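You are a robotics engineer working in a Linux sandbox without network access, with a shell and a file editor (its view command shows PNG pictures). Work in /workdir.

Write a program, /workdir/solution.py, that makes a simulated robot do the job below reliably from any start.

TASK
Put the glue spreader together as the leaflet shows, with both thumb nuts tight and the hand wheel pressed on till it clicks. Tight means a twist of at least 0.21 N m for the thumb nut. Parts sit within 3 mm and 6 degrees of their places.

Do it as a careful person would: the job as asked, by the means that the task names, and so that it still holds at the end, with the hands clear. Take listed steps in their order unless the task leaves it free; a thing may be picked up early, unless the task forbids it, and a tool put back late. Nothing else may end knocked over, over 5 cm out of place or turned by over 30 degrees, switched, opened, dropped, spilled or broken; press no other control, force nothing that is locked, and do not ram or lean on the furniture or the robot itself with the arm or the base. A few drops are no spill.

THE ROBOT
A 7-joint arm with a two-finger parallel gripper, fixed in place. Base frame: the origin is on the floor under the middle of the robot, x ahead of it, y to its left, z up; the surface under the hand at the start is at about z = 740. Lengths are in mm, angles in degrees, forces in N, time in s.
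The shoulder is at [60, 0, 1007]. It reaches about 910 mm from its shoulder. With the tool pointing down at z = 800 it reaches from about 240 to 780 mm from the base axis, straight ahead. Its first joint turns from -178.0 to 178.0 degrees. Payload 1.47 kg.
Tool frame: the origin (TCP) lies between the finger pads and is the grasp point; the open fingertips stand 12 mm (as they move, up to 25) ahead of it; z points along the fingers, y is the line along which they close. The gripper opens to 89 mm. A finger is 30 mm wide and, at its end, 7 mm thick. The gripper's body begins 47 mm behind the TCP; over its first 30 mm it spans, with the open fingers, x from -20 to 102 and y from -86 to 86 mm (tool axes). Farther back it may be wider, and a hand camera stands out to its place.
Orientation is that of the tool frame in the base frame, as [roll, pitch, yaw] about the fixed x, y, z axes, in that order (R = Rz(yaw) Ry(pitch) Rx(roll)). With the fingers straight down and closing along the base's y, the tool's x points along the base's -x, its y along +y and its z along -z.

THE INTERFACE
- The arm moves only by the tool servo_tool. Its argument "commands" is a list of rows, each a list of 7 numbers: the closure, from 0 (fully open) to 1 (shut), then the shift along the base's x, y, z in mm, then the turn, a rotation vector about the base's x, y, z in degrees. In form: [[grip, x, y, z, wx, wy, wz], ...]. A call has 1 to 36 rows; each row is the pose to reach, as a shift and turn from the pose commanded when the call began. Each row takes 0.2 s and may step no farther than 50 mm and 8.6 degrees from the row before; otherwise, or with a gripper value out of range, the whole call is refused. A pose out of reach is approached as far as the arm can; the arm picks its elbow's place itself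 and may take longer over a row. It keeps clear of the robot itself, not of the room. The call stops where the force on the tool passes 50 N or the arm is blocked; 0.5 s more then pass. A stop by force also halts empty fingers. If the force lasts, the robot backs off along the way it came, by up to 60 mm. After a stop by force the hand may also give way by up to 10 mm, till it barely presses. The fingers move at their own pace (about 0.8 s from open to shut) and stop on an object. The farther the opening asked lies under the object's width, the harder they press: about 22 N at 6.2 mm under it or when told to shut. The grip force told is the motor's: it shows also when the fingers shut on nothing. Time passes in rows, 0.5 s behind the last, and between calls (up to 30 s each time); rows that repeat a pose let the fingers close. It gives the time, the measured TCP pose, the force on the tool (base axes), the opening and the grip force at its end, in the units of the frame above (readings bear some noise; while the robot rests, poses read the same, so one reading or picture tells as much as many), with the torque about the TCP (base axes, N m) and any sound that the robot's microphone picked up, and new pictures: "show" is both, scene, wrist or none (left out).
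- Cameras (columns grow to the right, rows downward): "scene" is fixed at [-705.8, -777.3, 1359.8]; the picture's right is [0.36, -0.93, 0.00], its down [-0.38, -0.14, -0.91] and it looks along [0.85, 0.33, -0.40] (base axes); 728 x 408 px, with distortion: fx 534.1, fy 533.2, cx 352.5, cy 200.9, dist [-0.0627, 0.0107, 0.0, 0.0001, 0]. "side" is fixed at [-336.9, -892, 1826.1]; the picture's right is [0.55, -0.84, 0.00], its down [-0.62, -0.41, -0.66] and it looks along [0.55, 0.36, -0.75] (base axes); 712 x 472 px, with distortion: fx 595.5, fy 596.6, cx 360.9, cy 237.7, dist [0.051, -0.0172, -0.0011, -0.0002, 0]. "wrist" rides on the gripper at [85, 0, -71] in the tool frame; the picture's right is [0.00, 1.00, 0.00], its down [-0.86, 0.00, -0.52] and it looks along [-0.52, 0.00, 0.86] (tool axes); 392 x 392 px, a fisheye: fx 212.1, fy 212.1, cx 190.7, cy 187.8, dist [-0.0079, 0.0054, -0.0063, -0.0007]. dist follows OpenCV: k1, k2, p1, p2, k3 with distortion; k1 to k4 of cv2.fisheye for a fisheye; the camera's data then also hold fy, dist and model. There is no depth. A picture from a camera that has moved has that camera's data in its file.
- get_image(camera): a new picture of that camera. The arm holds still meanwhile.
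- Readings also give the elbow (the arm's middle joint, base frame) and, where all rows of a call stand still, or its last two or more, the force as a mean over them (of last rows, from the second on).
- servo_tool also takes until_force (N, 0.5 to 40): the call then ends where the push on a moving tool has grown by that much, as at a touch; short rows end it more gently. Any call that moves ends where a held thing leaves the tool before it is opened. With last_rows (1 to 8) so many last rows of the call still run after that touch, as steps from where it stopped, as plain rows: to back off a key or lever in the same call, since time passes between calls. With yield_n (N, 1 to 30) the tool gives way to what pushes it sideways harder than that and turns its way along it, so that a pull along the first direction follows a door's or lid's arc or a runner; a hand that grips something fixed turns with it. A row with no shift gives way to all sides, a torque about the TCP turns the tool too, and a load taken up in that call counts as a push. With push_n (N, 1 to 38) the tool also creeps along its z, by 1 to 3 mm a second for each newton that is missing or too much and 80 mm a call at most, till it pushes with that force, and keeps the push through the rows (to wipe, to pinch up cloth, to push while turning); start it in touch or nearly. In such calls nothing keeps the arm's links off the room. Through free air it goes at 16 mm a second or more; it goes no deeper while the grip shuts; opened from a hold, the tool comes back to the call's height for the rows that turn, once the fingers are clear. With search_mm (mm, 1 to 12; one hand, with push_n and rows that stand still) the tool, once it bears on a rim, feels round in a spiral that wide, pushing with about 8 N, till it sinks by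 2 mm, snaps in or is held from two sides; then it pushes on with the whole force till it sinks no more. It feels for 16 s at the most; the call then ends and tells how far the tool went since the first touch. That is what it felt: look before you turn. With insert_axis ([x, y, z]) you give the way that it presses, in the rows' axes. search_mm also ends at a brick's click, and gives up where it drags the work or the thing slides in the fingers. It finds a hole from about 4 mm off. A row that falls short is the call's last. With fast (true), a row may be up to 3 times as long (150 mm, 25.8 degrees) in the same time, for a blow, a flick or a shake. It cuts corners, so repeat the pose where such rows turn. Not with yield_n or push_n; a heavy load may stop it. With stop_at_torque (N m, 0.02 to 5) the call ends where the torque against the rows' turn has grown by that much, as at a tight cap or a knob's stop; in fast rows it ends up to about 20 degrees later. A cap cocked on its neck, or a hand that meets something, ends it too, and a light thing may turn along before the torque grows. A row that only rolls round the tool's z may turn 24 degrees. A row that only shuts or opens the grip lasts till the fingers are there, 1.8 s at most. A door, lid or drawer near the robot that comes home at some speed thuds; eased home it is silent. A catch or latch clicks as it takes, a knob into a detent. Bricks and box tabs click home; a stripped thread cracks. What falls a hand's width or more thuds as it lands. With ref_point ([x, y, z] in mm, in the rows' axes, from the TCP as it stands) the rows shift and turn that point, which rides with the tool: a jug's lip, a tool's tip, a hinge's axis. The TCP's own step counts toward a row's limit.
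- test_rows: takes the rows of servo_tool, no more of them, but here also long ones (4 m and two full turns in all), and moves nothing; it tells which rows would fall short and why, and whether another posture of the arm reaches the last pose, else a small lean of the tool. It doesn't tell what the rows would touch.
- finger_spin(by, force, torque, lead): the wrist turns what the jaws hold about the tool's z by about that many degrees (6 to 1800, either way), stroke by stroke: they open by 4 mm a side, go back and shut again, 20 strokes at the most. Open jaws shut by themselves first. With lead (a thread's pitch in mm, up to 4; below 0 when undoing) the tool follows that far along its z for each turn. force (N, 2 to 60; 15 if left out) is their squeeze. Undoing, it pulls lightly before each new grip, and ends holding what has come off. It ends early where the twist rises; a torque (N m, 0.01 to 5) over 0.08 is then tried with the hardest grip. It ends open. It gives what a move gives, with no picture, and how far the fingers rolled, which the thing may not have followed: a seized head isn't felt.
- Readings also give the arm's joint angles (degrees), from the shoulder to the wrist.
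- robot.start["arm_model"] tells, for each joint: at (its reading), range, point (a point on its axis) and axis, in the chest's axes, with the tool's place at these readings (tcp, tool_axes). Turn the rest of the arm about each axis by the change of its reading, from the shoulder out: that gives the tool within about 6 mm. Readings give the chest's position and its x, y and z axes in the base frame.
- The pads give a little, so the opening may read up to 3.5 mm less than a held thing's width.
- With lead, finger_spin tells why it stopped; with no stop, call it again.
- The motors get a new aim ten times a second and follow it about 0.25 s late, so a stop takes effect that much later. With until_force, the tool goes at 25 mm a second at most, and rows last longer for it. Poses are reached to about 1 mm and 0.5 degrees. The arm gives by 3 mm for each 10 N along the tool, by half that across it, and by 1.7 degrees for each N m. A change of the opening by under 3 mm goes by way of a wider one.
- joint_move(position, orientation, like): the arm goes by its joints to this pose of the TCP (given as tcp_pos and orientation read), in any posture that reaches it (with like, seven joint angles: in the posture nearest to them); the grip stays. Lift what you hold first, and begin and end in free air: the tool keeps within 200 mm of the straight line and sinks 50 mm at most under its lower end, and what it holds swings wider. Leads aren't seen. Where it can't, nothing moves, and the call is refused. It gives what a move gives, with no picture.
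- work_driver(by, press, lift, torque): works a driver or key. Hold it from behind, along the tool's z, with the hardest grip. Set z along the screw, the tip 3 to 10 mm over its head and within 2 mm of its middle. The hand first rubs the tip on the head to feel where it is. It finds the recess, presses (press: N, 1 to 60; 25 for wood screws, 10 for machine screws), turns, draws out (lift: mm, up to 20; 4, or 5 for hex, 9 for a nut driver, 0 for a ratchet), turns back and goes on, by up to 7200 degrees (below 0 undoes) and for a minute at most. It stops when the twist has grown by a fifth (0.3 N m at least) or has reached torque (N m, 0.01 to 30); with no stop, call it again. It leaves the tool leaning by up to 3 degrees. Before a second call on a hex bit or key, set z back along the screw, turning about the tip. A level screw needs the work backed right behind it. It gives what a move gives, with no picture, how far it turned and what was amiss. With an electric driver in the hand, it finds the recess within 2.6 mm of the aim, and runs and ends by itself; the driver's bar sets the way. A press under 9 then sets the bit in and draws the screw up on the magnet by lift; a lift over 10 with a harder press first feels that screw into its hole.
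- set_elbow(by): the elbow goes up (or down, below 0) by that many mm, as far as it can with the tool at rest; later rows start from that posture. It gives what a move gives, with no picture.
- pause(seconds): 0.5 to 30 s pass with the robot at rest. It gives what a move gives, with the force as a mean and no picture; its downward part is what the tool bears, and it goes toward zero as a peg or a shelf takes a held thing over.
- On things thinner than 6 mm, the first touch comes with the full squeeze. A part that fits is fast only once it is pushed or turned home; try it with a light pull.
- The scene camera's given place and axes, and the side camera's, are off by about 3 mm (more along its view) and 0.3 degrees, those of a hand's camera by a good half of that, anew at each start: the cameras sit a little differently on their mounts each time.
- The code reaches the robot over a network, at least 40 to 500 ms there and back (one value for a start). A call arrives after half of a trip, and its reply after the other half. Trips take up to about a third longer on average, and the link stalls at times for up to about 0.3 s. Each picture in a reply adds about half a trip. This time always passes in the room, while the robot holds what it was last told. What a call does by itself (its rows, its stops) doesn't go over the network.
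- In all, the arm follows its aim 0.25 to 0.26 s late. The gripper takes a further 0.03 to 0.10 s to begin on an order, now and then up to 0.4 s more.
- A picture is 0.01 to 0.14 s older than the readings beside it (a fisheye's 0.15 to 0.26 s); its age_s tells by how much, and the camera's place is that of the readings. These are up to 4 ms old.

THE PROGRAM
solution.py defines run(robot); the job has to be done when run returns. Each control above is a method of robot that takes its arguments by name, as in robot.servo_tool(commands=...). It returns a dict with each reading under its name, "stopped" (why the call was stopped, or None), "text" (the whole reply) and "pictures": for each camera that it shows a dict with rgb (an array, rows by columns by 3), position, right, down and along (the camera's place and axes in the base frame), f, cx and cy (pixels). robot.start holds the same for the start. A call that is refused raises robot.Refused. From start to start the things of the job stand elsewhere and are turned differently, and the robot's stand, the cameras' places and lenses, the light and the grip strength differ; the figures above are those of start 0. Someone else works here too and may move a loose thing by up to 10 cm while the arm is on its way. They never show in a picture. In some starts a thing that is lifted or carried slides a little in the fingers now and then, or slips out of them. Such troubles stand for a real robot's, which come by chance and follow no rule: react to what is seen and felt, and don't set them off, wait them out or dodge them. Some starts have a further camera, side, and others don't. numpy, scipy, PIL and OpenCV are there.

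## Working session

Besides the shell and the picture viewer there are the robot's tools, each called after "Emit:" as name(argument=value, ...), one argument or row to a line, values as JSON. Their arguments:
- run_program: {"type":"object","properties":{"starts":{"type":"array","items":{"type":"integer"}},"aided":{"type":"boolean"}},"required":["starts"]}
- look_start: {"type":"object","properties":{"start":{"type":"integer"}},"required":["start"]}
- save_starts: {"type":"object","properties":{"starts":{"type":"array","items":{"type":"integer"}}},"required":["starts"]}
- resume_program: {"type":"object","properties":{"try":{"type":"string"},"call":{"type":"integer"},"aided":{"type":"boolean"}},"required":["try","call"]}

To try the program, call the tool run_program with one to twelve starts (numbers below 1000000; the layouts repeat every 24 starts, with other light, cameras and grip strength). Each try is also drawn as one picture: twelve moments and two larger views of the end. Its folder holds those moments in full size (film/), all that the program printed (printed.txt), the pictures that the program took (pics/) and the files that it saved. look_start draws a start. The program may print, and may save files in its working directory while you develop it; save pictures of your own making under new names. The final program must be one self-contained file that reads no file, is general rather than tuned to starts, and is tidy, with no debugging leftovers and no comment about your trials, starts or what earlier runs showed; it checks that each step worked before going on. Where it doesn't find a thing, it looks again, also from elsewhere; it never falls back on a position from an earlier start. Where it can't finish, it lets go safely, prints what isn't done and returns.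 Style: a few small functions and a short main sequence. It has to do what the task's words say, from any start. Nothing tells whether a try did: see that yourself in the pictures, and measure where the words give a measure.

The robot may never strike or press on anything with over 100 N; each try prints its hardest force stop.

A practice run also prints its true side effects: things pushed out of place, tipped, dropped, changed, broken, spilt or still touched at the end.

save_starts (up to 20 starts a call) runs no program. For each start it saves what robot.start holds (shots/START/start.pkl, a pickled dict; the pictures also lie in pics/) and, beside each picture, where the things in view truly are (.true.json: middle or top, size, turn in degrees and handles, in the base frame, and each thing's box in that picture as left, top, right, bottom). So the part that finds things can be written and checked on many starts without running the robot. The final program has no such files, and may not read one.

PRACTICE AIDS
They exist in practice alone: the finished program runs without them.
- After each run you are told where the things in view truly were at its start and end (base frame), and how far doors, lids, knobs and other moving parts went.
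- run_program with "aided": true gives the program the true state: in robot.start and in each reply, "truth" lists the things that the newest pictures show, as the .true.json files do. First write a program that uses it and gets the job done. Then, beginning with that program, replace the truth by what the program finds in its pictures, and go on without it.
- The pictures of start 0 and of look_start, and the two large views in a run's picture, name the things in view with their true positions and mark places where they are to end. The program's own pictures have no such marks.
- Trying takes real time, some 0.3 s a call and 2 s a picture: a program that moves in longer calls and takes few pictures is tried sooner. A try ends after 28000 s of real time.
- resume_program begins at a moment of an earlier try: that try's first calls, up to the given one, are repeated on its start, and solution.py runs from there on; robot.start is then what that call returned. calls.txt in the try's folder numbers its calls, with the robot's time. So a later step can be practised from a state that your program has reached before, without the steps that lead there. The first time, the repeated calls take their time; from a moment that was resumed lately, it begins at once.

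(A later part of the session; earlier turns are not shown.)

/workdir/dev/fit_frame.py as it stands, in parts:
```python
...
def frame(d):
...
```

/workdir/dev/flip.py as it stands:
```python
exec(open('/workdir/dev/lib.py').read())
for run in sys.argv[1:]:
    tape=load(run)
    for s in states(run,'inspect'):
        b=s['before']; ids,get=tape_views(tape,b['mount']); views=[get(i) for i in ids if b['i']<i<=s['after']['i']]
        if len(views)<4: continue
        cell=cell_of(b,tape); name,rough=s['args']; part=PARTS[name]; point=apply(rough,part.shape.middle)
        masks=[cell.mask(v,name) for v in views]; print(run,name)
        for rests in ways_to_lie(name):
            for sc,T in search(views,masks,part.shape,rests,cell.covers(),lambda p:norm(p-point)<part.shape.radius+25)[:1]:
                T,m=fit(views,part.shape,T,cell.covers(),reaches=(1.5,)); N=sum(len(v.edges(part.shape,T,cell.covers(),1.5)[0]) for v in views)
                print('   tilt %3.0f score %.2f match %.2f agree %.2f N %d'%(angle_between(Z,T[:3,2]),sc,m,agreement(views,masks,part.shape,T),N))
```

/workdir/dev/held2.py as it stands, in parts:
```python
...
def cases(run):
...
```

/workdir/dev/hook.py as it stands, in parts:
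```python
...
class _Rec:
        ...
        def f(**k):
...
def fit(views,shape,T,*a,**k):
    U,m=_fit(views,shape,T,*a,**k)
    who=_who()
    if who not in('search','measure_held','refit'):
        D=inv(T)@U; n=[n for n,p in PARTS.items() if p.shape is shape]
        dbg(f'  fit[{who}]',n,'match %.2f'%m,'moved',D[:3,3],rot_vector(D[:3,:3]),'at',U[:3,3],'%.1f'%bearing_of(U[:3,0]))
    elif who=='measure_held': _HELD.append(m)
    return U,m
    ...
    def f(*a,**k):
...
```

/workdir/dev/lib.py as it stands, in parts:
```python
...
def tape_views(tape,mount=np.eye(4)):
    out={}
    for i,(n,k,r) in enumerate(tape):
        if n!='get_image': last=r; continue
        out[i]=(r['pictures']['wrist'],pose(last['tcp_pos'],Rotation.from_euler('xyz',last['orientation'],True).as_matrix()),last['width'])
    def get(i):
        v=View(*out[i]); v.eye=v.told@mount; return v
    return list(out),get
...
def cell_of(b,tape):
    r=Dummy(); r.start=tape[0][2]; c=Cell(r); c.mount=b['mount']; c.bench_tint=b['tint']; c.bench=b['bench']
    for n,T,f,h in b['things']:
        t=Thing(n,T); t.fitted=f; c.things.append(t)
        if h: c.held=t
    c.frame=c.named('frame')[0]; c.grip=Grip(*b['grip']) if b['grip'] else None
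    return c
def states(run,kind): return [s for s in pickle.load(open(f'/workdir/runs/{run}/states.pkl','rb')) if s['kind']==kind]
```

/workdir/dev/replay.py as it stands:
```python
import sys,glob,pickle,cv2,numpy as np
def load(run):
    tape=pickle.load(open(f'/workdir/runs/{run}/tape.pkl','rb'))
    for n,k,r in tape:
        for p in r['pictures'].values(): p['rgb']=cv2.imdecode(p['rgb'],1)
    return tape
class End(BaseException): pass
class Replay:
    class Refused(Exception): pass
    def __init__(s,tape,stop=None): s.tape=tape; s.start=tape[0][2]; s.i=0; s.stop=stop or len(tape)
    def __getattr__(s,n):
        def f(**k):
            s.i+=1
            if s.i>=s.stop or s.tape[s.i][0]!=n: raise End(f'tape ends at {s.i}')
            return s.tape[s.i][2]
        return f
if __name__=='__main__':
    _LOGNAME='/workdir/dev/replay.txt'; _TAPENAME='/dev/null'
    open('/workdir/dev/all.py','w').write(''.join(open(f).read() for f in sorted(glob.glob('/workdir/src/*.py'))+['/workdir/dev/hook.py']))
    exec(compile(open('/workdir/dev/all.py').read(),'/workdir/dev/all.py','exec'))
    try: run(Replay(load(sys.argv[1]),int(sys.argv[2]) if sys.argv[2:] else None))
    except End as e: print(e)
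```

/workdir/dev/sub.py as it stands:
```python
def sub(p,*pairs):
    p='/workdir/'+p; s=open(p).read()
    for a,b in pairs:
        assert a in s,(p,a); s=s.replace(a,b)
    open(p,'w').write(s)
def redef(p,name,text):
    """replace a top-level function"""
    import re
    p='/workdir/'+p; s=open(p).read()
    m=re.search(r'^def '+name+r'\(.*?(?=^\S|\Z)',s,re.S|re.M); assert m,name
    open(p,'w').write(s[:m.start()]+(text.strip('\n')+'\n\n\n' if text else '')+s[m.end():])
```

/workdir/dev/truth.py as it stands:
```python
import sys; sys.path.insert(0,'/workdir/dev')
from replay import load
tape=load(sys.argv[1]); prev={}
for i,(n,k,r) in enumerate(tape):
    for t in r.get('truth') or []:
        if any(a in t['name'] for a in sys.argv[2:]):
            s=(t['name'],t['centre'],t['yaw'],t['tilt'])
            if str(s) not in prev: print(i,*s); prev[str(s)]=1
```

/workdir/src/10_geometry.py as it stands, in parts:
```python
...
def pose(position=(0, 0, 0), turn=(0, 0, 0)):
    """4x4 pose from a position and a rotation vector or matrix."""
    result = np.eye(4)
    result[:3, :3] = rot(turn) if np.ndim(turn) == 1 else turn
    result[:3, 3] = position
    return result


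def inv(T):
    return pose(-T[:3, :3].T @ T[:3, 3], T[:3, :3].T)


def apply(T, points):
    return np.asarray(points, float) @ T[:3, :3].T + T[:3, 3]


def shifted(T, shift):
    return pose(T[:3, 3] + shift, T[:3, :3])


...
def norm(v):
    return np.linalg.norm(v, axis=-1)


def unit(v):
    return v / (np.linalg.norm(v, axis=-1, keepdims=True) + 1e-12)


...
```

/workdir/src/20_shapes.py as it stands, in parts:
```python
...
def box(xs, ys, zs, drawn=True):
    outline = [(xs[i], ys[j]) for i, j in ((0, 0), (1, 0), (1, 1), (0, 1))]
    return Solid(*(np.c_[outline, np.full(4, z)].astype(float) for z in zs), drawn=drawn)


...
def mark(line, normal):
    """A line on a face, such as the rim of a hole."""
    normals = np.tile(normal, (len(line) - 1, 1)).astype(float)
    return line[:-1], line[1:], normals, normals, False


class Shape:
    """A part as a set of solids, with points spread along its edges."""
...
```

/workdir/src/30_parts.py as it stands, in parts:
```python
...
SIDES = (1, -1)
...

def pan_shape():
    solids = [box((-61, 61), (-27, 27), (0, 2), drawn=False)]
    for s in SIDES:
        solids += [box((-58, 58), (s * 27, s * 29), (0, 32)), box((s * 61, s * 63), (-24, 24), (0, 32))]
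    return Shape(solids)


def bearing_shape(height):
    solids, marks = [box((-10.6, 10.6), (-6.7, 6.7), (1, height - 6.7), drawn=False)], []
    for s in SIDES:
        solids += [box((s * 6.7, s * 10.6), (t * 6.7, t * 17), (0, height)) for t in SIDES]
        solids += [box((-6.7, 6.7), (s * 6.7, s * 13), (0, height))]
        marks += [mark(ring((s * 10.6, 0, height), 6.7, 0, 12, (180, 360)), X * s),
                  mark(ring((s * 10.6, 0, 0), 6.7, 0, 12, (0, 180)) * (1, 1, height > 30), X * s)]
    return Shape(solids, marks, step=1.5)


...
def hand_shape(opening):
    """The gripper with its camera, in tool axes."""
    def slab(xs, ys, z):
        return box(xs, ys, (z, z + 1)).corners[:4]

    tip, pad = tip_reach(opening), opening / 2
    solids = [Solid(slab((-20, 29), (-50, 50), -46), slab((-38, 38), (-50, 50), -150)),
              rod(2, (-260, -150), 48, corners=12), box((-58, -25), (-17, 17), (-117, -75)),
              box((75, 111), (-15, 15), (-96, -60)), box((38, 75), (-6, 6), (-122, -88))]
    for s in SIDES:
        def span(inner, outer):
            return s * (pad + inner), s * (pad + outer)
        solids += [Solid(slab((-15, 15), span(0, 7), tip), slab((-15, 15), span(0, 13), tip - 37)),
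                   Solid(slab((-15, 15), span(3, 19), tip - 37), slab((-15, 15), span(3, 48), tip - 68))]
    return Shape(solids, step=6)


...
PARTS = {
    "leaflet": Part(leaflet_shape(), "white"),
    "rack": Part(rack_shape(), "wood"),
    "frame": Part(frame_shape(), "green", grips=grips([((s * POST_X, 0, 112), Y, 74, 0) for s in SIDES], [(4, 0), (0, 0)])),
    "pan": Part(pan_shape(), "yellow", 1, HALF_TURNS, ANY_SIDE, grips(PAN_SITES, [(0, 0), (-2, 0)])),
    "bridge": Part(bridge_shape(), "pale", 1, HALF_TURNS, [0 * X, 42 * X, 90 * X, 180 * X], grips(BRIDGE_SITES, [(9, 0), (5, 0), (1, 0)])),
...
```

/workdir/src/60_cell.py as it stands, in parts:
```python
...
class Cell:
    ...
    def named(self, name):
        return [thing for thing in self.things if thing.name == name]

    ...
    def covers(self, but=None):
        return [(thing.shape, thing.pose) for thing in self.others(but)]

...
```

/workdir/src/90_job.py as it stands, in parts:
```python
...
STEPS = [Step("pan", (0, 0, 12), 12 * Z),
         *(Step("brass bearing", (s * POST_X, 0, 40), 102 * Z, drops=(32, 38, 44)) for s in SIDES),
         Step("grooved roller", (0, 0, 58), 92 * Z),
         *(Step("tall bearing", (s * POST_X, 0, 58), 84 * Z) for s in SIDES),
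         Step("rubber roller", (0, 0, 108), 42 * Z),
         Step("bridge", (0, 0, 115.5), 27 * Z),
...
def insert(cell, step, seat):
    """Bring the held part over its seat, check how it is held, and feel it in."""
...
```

View /workdir/m.png

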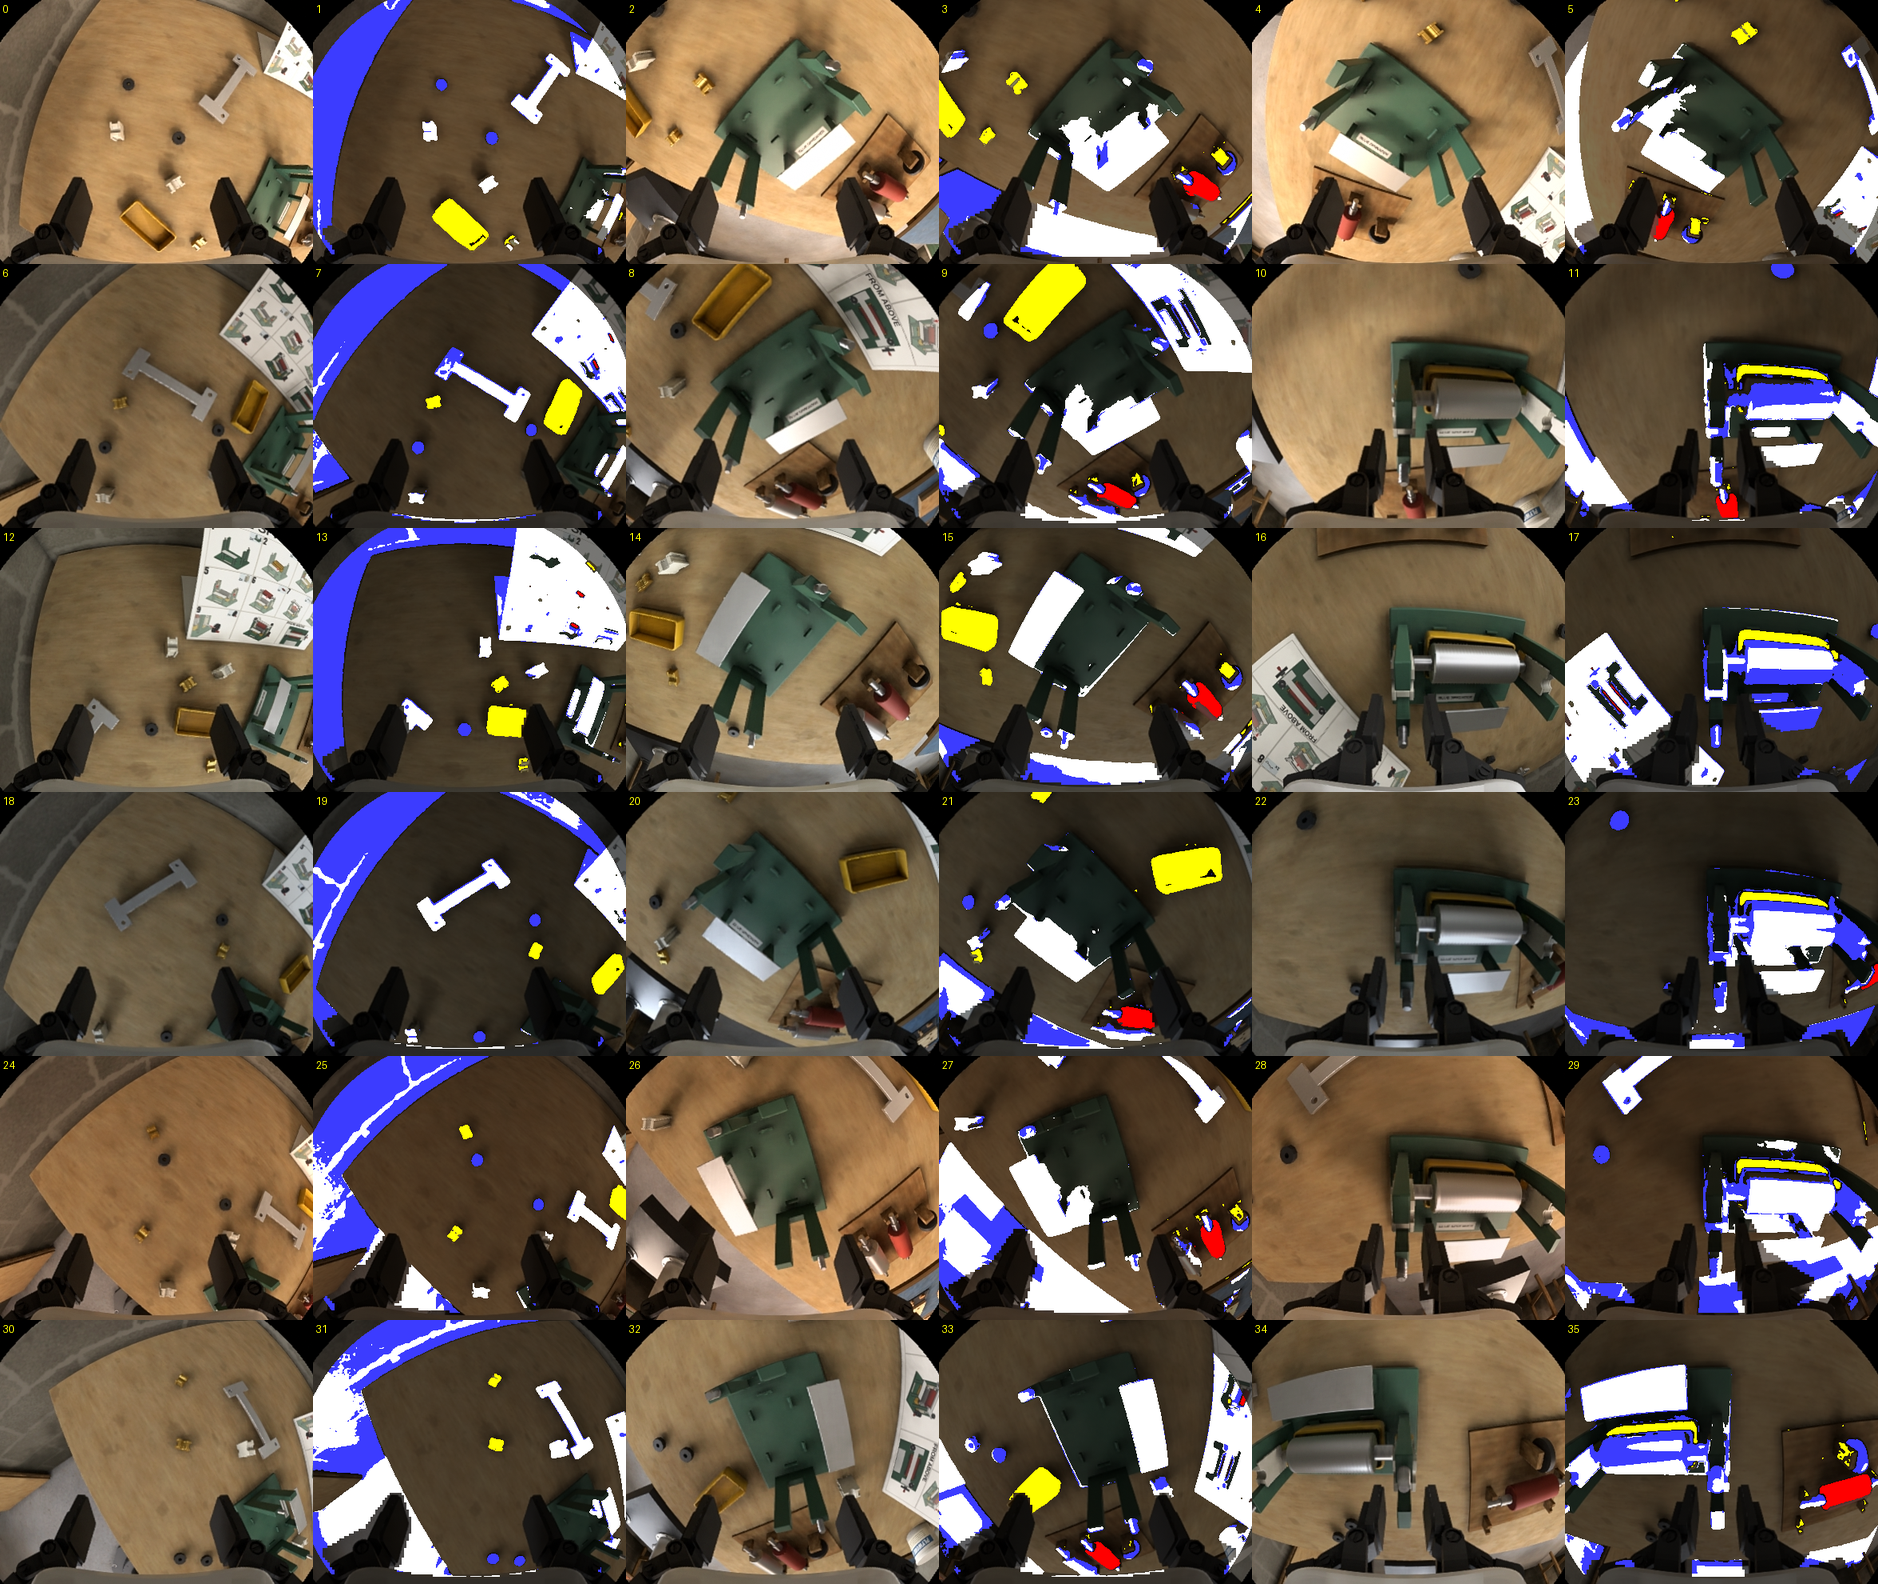

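```bash
cd /workdir && export OMP_NUM_THREADS=1 OPENBLAS_NUM_THREADS=1 && python - <<'E'
import sys; sys.path.insert(0,'/workdir/dev')
from sub import *
redef('src/30_parts.py','pan_shape','''
def pan_shape():
    solids = [box((-58, 58), (-24, 24), (0, 2), drawn=False), box((-62, 62), (-28, 28), (1.5, 2.5))]
    for s in SIDES:
        solids += [box((-60, 60), (s * 27, s * 29), (3, 32), False), box((s * 61, s * 63), (-26, 26), (3, 32), False)]
    corners = np.array([(1, 1, 1), (-1, 1, 1), (-1, -1, 1), (1, -1, 1), (1, 1, 1)])
    return Shape(solids, [mark(corners * size, Z) for size in ((63, 29, 32), (61, 27, 32), (60, 26, 3))])
''')
sub('src/30_parts.py',('''box((-10.6, 10.6), (-6.7, 6.7), (1, height - 6.7), drawn=False)''','''box((-10.6, 10.6), (-6.7, 6.7), (6.7 * (height > 30), height - 6.7), drawn=False)'''),
 ('''slab((-15, 15), span(3, 48), tip - 68))]''','''slab((-15, 15), span(8 - pad, 48), tip - 68))]'''))
E
python dev/flip.py 018_start28 018_start35
cat > dev/seat.py <<'E'
exec(open('/workdir/dev/lib.py').read())
S=np.array([1.5,1.5,1.5,1.5,1.5,1.5])
for run in sys.argv[1:]:
    tape=load(run); out=[]; cs=states(run,'check_seat')
    for k,s in enumerate(cs):
        b=s['before']; ids,get=tape_views(tape,b['mount']); v=get(b['i']+1); cell=cell_of(b,tape); F=cell.frame.pose
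        th=min((t for t in cell.named(s['args'][0]) if t.fitted),key=lambda t:norm(t.pose[:3,3]-apply(F,STEPS[k].seat)))
        T,m=fit([v],th.shape,th.pose,cell.covers(th),S,reaches=(3,2,1.5)); out.append('%s %.2f/%.1f'%(th.name[:4],m,norm((T-th.pose)[:3,3])))
        for d in (6,):
            T,m=fit([v],th.shape,shifted(th.pose,d*unit(F[:3,:3]@STEPS[k].entry)),cell.covers(th),S,reaches=(3,2,1.5)); out.append('[%.2f/%.1f]'%(m,norm((T-th.pose)[:3,3])))
    print(run,*out)
    # the four close views of each survey
    seen=set()
    for s in states(run,'grasp'):
        b=s['before']; ids,get=tape_views(tape,b['mount']); cell=cell_of(b,tape); F=cell.frame.pose
        close=[i for i in ids if i<b['i'] and abs(tape[i-1][2].get('tcp_pos',[0,0,0])[2]-950)<2 and norm(np.array(tape[i-1][2]['tcp_pos'][:2])-F[:2,3])<15 and tape[i-1][2]['width']>70][-4:]
        if len(close)<4 or close[0] in seen or b['i']-close[-1]>60: continue
        seen.add(close[0]); vs=[get(i) for i in close]; n=sum(t.fitted for t in cell.things); out=[]
        for k in range(max(0,n-2),min(11,n+2)):
            st=STEPS[k]; cov=[(PARTS['frame'].shape,F)]+[(PARTS[x.name].shape,F@pose(x.seat)) for j,x in enumerate(STEPS[:n]) if j!=k]
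            T,m=fit(vs,PARTS[st.name].shape,F@pose(st.seat),cov,S,reaches=(3,2,1.5)); out.append('%s%s %.2f'%('+' if k<n else '-',st.name[:4],m))
        print('    ',close[0],*out)
E
python dev/seat.py 018_start32 018_start35 018_start45 017_start33 018_start36
```

```text
018_start28 pan
   tilt   0 score 0.39 match 0.42 agree 0.93 N 1340
   tilt  90 score 0.14 match 0.18 agree 0.62 N 1021
   tilt  90 score 0.04 match 0.12 agree 0.28 N 767
   tilt 180 score 0.45 match 0.42 agree 0.89 N 651
018_start35 pan
   tilt   0 score 0.38 match 0.46 agree 0.85 N 1411
   tilt  90 score 0.16 match 0.21 agree 0.54 N 860
   tilt  90 score 0.06 match 0.15 agree 0.29 N 626
   tilt 180 score 0.33 match 0.32 agree 0.84 N 611
018_start35 brass bearing
   tilt   0 score 0.45 match 0.51 agree 0.87 N 821
   tilt  90 score 0.14 match 0.25 agree 0.47 N 785
   tilt  90 score 0.24 match 0.30 agree 0.71 N 772
   tilt 180 score 0.35 match 0.42 agree 0.83 N 703
018_start35 bridge
   tilt   0 score 0.62 match 0.69 agree 0.94 N 1507
   tilt  42 score 0.13 match 0.21 agree 0.59 N 1519
   tilt  90 score 0.08 match 0.15 agree 0.43 N 1343
   tilt 180 score 0.08 match 0.17 agree 0.43 N 1590
018_start32 pan 0.65/0.8 [0.58/4.3] bras 0.72/0.4 [0.55/5.4] bras 0.65/0.7 [0.41/5.4] groo 0.59/0.7 [0.45/4.6] tall 0.77/0.8 [0.52/4.6] tall 0.62/1.4 [0.42/5.5] rubb 0.60/0.7 [0.46/2.2] brid 0.89/0.7 [0.64/2.8] thum 0.51/0.9 [0.38/5.2] thum 0.56/0.5 [0.36/4.5] hand 0.28/0.7 [0.07/6.4]
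     28 -pan 0.07 -bras 0.17
     51 +pan 0.07 -bras 0.19 -bras 0.20
     253 +tall 0.57 +rubb 0.65 -brid 0.18 -thum 0.18
     309 +tall 0.19 +rubb 0.43 -brid 0.19 -thum 0.15
     487 +tall 0.50 +rubb 0.59 -brid 0.16 -thum 0.17
     513 +rubb 0.66 +brid 0.16 -thum 0.15 -thum 0.18
     519 +thum 0.44 +thum 0.46 -hand 0.09
     637 +thum 0.43 +thum 0.40 -hand 0.23
018_start35 pan 0.72/0.6 [0.62/4.9] bras 0.90/0.2 [0.63/5.8] bras 0.86/0.8 [0.68/5.5] groo 0.60/0.5 [0.45/4.2] tall 0.60/1.5 [0.40/5.0] tall 0.67/0.6 [0.45/6.5] rubb 0.74/0.9 [0.59/2.4] brid 0.83/0.6 [0.64/4.3] thum 0.56/0.3 [0.41/4.7] thum 0.55/0.6 [0.40/4.7] hand 0.56/0.7 [0.16/5.6]
     20 -pan 0.08 -bras 0.15
     73 -pan 0.08 -bras 0.16
     174 +pan 0.53 +bras 0.60 -bras 0.19 -groo 0.21
     344 +tall 0.64 +rubb 0.68 -brid 0.18 -thum 0.19
018_start45 pan 0.71/1.6 [0.46/5.9] bras 0.61/0.7 [0.50/5.4] bras 0.84/0.6 [0.54/6.0] groo 0.61/1.6 [0.52/5.1] tall 0.77/0.9 [0.71/3.8] tall 0.76/1.5 [0.51/5.1] rubb 0.66/1.5 [0.63/2.3] brid 0.88/0.7 [0.65/4.2] thum 0.49/0.3 [0.41/4.8] thum 0.54/0.5 [0.36/4.5] hand 0.57/0.9 [0.36/4.2]
     50 +pan 0.09 -bras 0.20 -bras 0.15
     56 +pan 0.26 -bras 0.18 -bras 0.24
     269 +pan 0.32 +bras 0.17 -bras 0.24 -groo 0.25
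     771 +thum 0.55 +thum 0.52 -hand 0.19
017_start33 pan 0.69/0.8 [0.54/5.2] bras 0.71/0.6 [0.62/5.0] bras 0.54/0.6 [0.41/5.0] groo 0.60/1.1 [0.45/5.4] tall 0.60/0.5 [0.45/4.8] tall 0.54/0.6 [0.54/4.8] rubb 0.66/0.8 [0.49/1.9] brid 0.80/1.1 [0.72/3.8] thum 0.52/0.5 [0.31/5.1] thum 0.49/0.6 [0.40/4.6] hand 0.59/1.1 [0.11/6.1]
     20 +pan 0.05 -bras 0.09 -bras 0.12
     252 +rubb 0.60 +brid 0.64 -thum 0.18 -thum 0.14
018_start36 pan 0.53/1.7 [0.48/4.1] bras 0.50/1.0 [0.47/5.6] bras 0.83/0.4 [0.63/5.3] groo 0.66/0.6 [0.51/5.0] tall 0.68/0.4 [0.46/5.3] tall 0.69/0.9 [0.43/5.1] rubb 0.68/0.8 [0.56/2.4] brid 0.73/0.8 [0.70/4.3] thum 0.58/0.8 [0.51/3.6] thum 0.57/0.5 [0.47/3.8] hand 0.56/1.1 [0.16/7.1]
     20 +pan 0.09 -bras 0.19 -bras 0.12
```

```bash
cd /workdir && export OMP_NUM_THREADS=1 OPENBLAS_NUM_THREADS=1 && grep -A34 "do_step hand" runs/018_start45/log.txt | head -42 | cut -c1-200; python dev/truth.py 018_start45 wheel | sed -n 1,16p; grep -h "fit\[insert" runs/01[678]*/log.txt | sed 's/.*match //' | awk '{print $1}' | sort | tr '\n' ' '
```

```text
>> do_step hand wheel
  no plan[fetch]
>> park hand wheel
  plan[park] tool [-6.74 -8.14 14.09] z [ 0.38  0.46 -0.8 ] w 56 c1.0 [-51. 831. 801.  -7.  36. -68.] [-57. 471. 782.  33.  17.   6.]
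>> pick hand wheel
   #734 t=1962 servo 5r g0.53 d[-45.8, 27.7, -0.2]  -> [601.1, -322.6, 960.4] F [0.1, -0.5, -0.7] w 42.2
   #735 t=1967 servo 18r g0.53 d[-137.6, -161.1, -1.9]  -> [463.2, -483.4, 959.4] F [-1.0, 0.6, 0.2] w 42.2
   #736 t=1969 servo 8r g0.53 d[111.6, -133.8, -0.1]  -> [574.6, -616.3, 960.0] F [-0.3, -0.3, -0.2] w 42.2
   #737 picture
  refit hand wheel score 0.39 moved [ 0.05 -0.47 -0.  ] -0.5 at [ 592.06 -650.73  786.9 ]
   #738 t=1972 servo 1r g0.24 d[0.0, 0.0, 0.0]  -> [574.4, -616.1, 960.1] F [-0.1, 0.2, 0.3] w 68.0 mean force: [-0.14, -0.25, 0.04]
   #739 t=1978 servo 28r g0.24 d[-0.0, -0.1, -122.1] {'until_force': 8} -> [574.9, -617.8, 836.9] F [-0.1, -0.3, -0.3] w 68.0
   #740 picture
  refit hand wheel score 0.56 moved [-0.26 -0.29  0.  ] -0.1 at [ 591.9  -650.37  786.9 ]
   #741 t=1982 servo 12r g0.24 d[12.2, -23.5, -36.0] {'until_force': 8} -> [586.5, -641.4, 799.7] F [0.3, 0.1, -1.2] w 68.0
   #742 t=1984 servo 1r g1.00 d[0.0, 0.0, 0.0]  -> [586.9, -641.4, 800.4] F [0.0, 0.7, 2.0] w 54.1 mean force: [0.15, -0.1, 0.92]
   #743 t=1987 servo 9r g1.00 d[-10.3, -24.9, -0.0] {'until_force': 20} -> [577.0, -666.2, 800.3] F [0.2, -0.2, 0.1] w 54.1
   #744 picture
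  held hand wheel match0 0.38 best 0.44(1) shift [-0.15  0.   -0.01] turn [ 0.    0.09 -0.  ]
>> set_down
  no plan[set_down]
   #745 t=1992 servo 12r g1.00 d[-3.8, 5.1, 166.0]  -> [573.0, -660.8, 966.0] F [1.0, -0.2, -0.6] w 54.1
   #746 t=1995 servo 14r g1.00 d[-126.7, 163.2, 0.1]  -> [446.3, -497.3, 965.9] F [-0.8, -0.9, -0.5] w 54.1
   #747 t=1999 servo 13r g1.00 d[-116.3, 97.6, 5.0]  -> [329.9, -400.7, 971.9] F [-0.5, 0.2, 0.2] w 54.1
   #748 t=2007 servo 36r g1.00 d[0.0, 0.1, -168.0] {'until_force': 5} -> [329.4, -400.2, 804.5] F [-0.7, 0.2, 1.1] w 54.1
   #749 t=2009 servo 6r g1.00 d[0.1, 0.0, -23.7] {'until_force': 5} -> [329.8, -400.1, 785.6] F [-0.4, 0.5, 0.0] w 54.1 stopped in row 6: TOUCH
>> release
   #750 t=2010 servo 1r g0.28 d[0.0, 0.0, 0.0]  -> [329.7, -400.3, 785.6] F [-0.2, -1.4, -0.4] w 64.5 mean force: [0.21, 0.02, 0.05]
   #751 t=2014 servo 13r g0.28 d[-0.4, -0.3, 45.0] {'until_force': 8} -> [329.4, -400.8, 830.2] F [0.1, -0.6, 0.1] w 64.5
  plan[fetch] tool [ 2.3  -8.73 15.12] z [-0.13  0.5  -0.86] w 56 c1.0 [-56. 491. 784.  -0. -30.  -0.] [ -35.  472.  815.   -9.    9. -171.]
>> pick hand wheel
   #752 t=2020 servo 6r g0.28 d[-0.1, -0.4, 119.5]  -> [329.9, -401.7, 951.1] F [0.0, 0.1, 0.6] w 64.5
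   #753 t=2022 servo 7r g0.28 d[17.5, -24.6, 4.0]  -> [346.8, -424.4, 953.5] F [-0.3, 0.0, 0.1] w 64.5
   #754 picture
  refit hand wheel score 0.00 moved [-1.44 -1.72 -1.68] 3.7 at [ 326.79 -399.9   768.65]
--
>> do_step hand wheel
  plan[fetch] tool [16.81 -7.63 13.21] z [-0.5   0.43 -0.75] w 56 c2.3 [-55. 414. 768. -25.  54. -25.] [ -36.  458.  813.   -4.   31. -169.]
>> pick hand wheel
   #793 t=2163 servo 7r g0.00 d[0.5, 0.0, 121.5]  -> [306.3, -313.4, 958.1] F [-0.7, -0.4, 0.0] w 88.8
   #794 t=2168 servo 18r g0.00 d[-18.1, 11.3, -7.1]  -> [288.0, -302.2, 950.8] F [0.1, 0.3, -0.5] w 88.8
   #795 picture
0 hand wheel [590.0, -656.0, 787.0] 85.0 90
327 hand wheel [590.0, -656.0, 787.0] 86.0 90
328 hand wheel [590.0, -656.0, 787.0] 92.0 90
644 hand wheel [590.0, -656.0, 787.0] 88.0 90
742 hand wheel [589.0, -656.0, 787.0] 157.0 90
743 hand wheel [579.0, -681.0, 787.0] 153.0 90
744 hand wheel [579.0, -681.0, 787.0] 154.0 90
745 hand wheel [575.0, -676.0, 953.0] 154.0 90
746 hand wheel [448.0, -512.0, 953.0] 153.0 90
747 hand wheel [333.0, -406.0, 953.0] -177.0 112
748 hand wheel [333.0, -405.0, 785.0] -178.0 112
749 hand wheel [333.0, -405.0, 767.0] -177.0 112
750 hand wheel [297.0, -355.0, 758.0] -81.0 4
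751 hand wheel [298.0, -356.0, 757.0] -81.0 0
800 hand wheel [296.0, -356.0, 757.0] -82.0 0
801 hand wheel [297.0, -356.0, 781.0] -82.0 0
0.30 0.30 0.34 0.36 0.36 0.38 0.39 0.40 0.42 0.43 0.45 0.45 0.48 0.49 0.50 0.50 0.51 0.51 0.52 0.52 0.52 0.53 0.53 0.53 0.53 0.54 0.54 0.54 0.55 0.55 0.56 0.56 0.56 0.56 0.57 0.57 0.57 0.57 0.57 0.57 0.59 0.60 0.60 0.60 0.61 0.61 0.61 0.61 0.61 0.61 0.62 0.62 0.62 0.63 0.63 0.63 0.63 0.63 0.63 0.63 0.63 0.64 0.64 0.64 0.64 0.64 0.65 0.65 0.65 0.65 0.65 0.65 0.66 0.66 0.67 0.67 0.68 0.70 0.72 0.72 
```

```bash
cd /workdir && export OMP_NUM_THREADS=1 OPENBLAS_NUM_THREADS=1 && cat > dev/held3.py <<'E'
exec(open('/workdir/dev/held2.py').read())
rows=[]
for run in sys.argv[1:]:
    print(run); last=None; E=[]
    for i,name,v,prior,post,grip,t,b in cases(run):
        sh=PARTS[name].shape; tool=v.tool; level=unit(np.cross(tool[:3,1],Z)); axes=np.c_[level,tool[:3,1],np.cross(level,tool[:3,1])]
        err=lambda T:(apply(T,sh.middle)-t['centre'])@axes
        first=tool[2,3]<900
        if first:
            T,m=fit([v],sh,prior,(),np.array([1,.5,.02,.05,.05,.05]),axes,(3,2,1.5))
            E.append((err(prior)[0],err(T)[0])); last=inv(tool)@shifted(T,-axes[:,1]*((T-prior)[:3,3]@axes[:,1]))
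            print(f'  {i:4d} {name[:6]:6s} first m%.2f'%m,err(prior).round(1),err(T).round(1))
        elif last is not None:
            P=tool@last; fs=[fit([v],sh,shifted(P,-s*Z),(),np.array([.1,.5,3,.05,.1,.05]),axes,(4,2,1.5)) for s in (0,4,8,12)]
            T,m=max(fs,key=lambda f:f[1]); print(f'  {i:4d} {name[:6]:6s} hover',np.array([f[1] for f in fs]),err(P).round(1),err(T).round(1))
    print('mean/sd',np.mean(E,0),np.std(E,0))
E
python dev/held3.py 018_start45 018_start32 018_start35 018_start36 017_start33 016_start24 > out.txt; grep -e mean -e start out.txt; grep hover out.txt | awk '{print}' | cut -c1-100 | head -90
```

```text
018_start45
mean/sd [0.32 0.35] [0.58 0.55]
018_start32
mean/sd [-0.31 -0.3 ] [0.99 1.02]
018_start35
mean/sd [0.4  0.25] [0.72 0.57]
018_start36
mean/sd [0.86 1.04] [0.67 0.56]
017_start33
mean/sd [0.53 0.71] [0.41 0.49]
016_start24
    68 pan    hover [0.48 0.48 0.47 0.25] [-0.5 -0.7 -0.5] [-0.5  0.7 -2.7]
    91 pan    hover [0.49 0.5  0.51 0.27] [-0.2 -0.3 -0.8] [-0.2  0.5 -2. ]
   111 brass  hover [0.76 0.76 0.33 0.27] [2.  0.5 0.5] [ 2.   0.6 -0.3]
   134 brass  hover [0.73 0.73 0.29 0.26] [ 1.3 -0.1 -0.1] [ 1.3  0.1 -0.5]
   178 brass  hover [0.76 0.45 0.39 0.32] [ 2.1  0.2 -0.1] [ 2.1  0.3 -0.6]
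   287 brass  hover [0.78 0.39 0.35 0.27] [ 0.6 -0.   0.2] [ 0.6  0.2 -0. ]
   309 brass  hover [0.61 0.46 0.39 0.33] [ 0.5  0.5 -0.3] [0.5 0.9 0.1]
   333 groove hover [0.53 0.54 0.37 0.24] [-0.   0.3  0.4] [-0.   0.3  0.7]
   357 groove hover [0.57 0.54 0.34 0.26] [-0.4  0.4  0.1] [-0.4  0.6  0.7]
   398 tall b hover [0.73 0.62 0.59 0.55] [ 0.6  0.  -0.2] [ 0.7  0.5 -0.2]
   433 tall b hover [0.71 0.61 0.61 0.5 ] [ 0.7 -0.4 -0.5] [ 0.7  0.2 -0.7]
   489 tall b hover [0.73 0.73 0.6  0.57] [ 1.2  0.  -0.4] [ 1.2  0.6 -1.2]
   523 tall b hover [0.75 0.6  0.61 0.57] [ 1.9 -0.2 -0.9] [ 1.9  0.4 -1.3]
   569 tall b hover [0.71 0.61 0.57 0.51] [ 0.   0.2 -0.8] [ 0.   0.9 -0.3]
   650 rubber hover [0.61 0.61 0.25 0.19] [0.2 0.5 0.5] [0.1 0.7 0.8]
   670 bridge hover [0.83 0.83 0.83 0.29] [0.2 0.1 0.5] [0.2 0.5 0.8]
   690 thumb  hover [0.44 0.44 0.25 0.25] [0.9 1.  0.5] [0.9 0.8 0.1]
   717 thumb  hover [0.49 0.49 0.27 0.27] [ 0.5 -0.6 -0.5] [ 0.5 -0.1 -0.4]
   839 hand w hover [0.43 0.18 0.13 0.12] [0.5 0.3 0. ] [0.5 0.  0.3]
    71 pan    hover [0.37 0.36 0.35 0.24] [ 0.1 -0.1  0.1] [ 0.1  0.  -0.8]
    92 brass  hover [0.52 0.38 0.39 0.29] [-0.9 -0.   0.2] [-0.8  0.3  0.2]
   122 brass  hover [0.55 0.36 0.27 0.23] [-0.5  0.2  0.1] [-0.4  0.7 -0.1]
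   143 groove hover [0.44 0.43 0.19 0.2 ] [ 0.7 -0.1  0.3] [ 0.7  0.1 -0.2]
   166 tall b hover [0.45 0.66 0.65 0.46] [ 0.4 -0.4  3.4] [ 0.4  0.  -1.1]
   191 tall b hover [0.47 0.34 0.32 0.3 ] [-1.3  0.3 -0.5] [-1.2  0.6  0.8]
   215 rubber hover [0.54 0.54 0.54 0.21] [-0.4  0.1  0.7] [-0.4  0.1 -0.1]
   323 bridge hover [0.73 0.73 0.27 0.26] [ 0.5  0.9 -0.2] [0.5 0.8 0.3]
   346 bridge hover [0.59 0.55 0.57 0.28] [ 1.  -0.4 -0.2] [1.  0.2 0.4]
   390 bridge hover [0.25 0.29 0.25 0.26] [ 1.6  0.4 -1.5] [ 1.6  0.8 -4.8]
   531 bridge hover [0.69 0.69 0.64 0.29] [-0.2  0.7  0.2] [-0.2  1.2  0.4]
   551 thumb  hover [0.45 0.45 0.29 0.28] [0.5 0.4 0. ] [ 0.5  0.5 -1.1]
   577 thumb  hover [0.46 0.47 0.24 0.26] [ 0.3  0.6 -0.1] [ 0.3  0.8 -0.3]
   604 hand w hover [0.48 0.13 0.2  0.07] [ 0.   0.2 -0.8] [-0.   0.6 -0.5]
   681 hand w hover [0.39 0.39 0.19 0.1 ] [-3.1 -0.1  2.2] [-3.  -0.1  1. ]
   107 pan    hover [0.54 0.56 0.35 0.29] [ 0.2 -0.7  0.7] [ 0.2 -0.9 -1. ]
   130 brass  hover [0.56 0.56 0.55 0.31] [0.5 0.3 1.9] [ 0.5  0.5 -0.7]
   219 brass  hover [0.64 0.65 0.64 0.27] [ 0.7  0.1 -0.1] [ 0.7 -0.3 -1. ]
   240 groove hover [0.63 0.63 0.63 0.31] [-0.6  0.1 -0.3] [-0.6 -0.3 -0.2]
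   262 tall b hover [0.67 0.5  0.48 0.43] [ 0.2  0.  -0.2] [ 0.2 -0.  -0.1]
   283 tall b hover [0.64 0.6  0.46 0.42] [ 1.1 -0.2 -0.7] [ 1.1 -0.1 -1.4]
   306 rubber hover [0.63 0.63 0.54 0.19] [-0.5  0.1 -0.7] [-0.4  0.5  0.5]
   387 bridge hover [0.71 0.7  0.71 0.21] [ 0.4  0.3 -0.1] [ 0.4  0.8 -0.2]
   409 thumb  hover [0.48 0.47 0.25 0.23] [0.2 0.8 0.5] [0.2 0.6 0.1]
   437 thumb  hover [0.49 0.5  0.35 0.36] [ 0.8  0.4 -0.4] [ 0.9  0.5 -0.7]
   465 hand w hover [0.19 0.35 0.46 0.22] [-0.1 -0.3  5.9] [-0.1  0.3 -0.5]
    38 pan    hover [0.37 0.36 0.28 0.2 ] [ 0.5 -0.5 -0.1] [ 0.5  0.2 -0.1]
    60 brass  hover [0.61 0.4  0.22 0.26] [ 1.1  0.5 -0.3] [1.1 0.4 0.1]
   103 brass  hover [0.61 0.6  0.37 0.26] [ 1.  -0.2  0.1] [1.  0.  0.4]
   127 groove hover [0.61 0.36 0.38 0.3 ] [ 0.6  0.1 -0. ] [0.5 0.1 0.7]
   149 tall b hover [0.59 0.58 0.44 0.35] [ 1.5  0.  -0.3] [ 1.5  0.2 -0.3]
   175 tall b hover [0.63 0.5  0.46 0.4 ] [ 1.8 -0.7  0.3] [ 1.8 -0.2  0.6]
   205 rubber hover [0.6  0.6  0.31 0.18] [0.7 0.4 0.2] [0.7 0.3 1.7]
   227 bridge hover [0.63 0.68 0.35 0.35] [ 0.2 -0.2  0.3] [ 0.2 -0.2  0.4]
   247 thumb  hover [0.44 0.44 0.26 0.29] [ 1.3 -0.2 -0.3] [ 1.3 -0.2 -0.1]
   273 thumb  hover [0.47 0.47 0.24 0.25] [1.  0.5 0.2] [1.  0.5 0.6]
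   299 hand w hover [0.45 0.19 0.16 0.08] [ 1.2 -0.1 -0.3] [1.2 0.1 0.2]
    40 pan    hover [0.44 0.44 0.36 0.22] [ 0.8 -0.9  0.5] [ 0.8 -1.  -1.3]
    60 brass  hover [0.61 0.61 0.36 0.2 ] [1.1 0.3 2.2] [1.1 0.5 0.2]
    81 brass  hover [0.51 0.36 0.18 0.18] [ 0.6  0.3 -0.5] [ 0.6  0.5 -0.3]
   105 groove hover [0.39 0.47 0.47 0.44] [0.3 0.1 2.4] [ 0.2 -0.  -2.2]
   127 tall b hover [0.58 0.45 0.44 0.33] [ 1.1 -0.1 -0.2] [1.1 0.1 0. ]
   148 tall b hover [0.64 0.52 0.42 0.37] [ 1.4 -0.1 -1. ] [ 1.4  0.  -0.7]
   175 rubber hover [0.45 0.45 0.19 0.2 ] [ 1.   0.1 -0.2] [0.9 0.3 0.6]
   214 bridge hover [0.52 0.43 0.33 0.25] [1.1 0.2 0.1] [1.  1.  0.3]
   287 thumb  hover [0.45 0.45 0.29 0.29] [ 0.4 -0.1 -0.4] [ 0.4  0.1 -0.3]
   315 thumb  hover [0.43 0.43 0.27 0.28] [ 0.3 -0.3 -0.3] [ 0.3 -0.2 -0.3]
   341 hand w hover [0.45 0.45 0.11 0.07] [-0.2  0.5 -0.4] [-0.2  1.2 -0.6]Traceback (most recent call last):
  File "/workdir/dev/held3.py", line 5, in <module>
    for i,name,v,prior,post,grip,t,b in cases(run):
                                        ~~~~~^^^^^
  File "<string>", line 10, in cases
  File "<string>", line 23, in get
KeyError: 37
```

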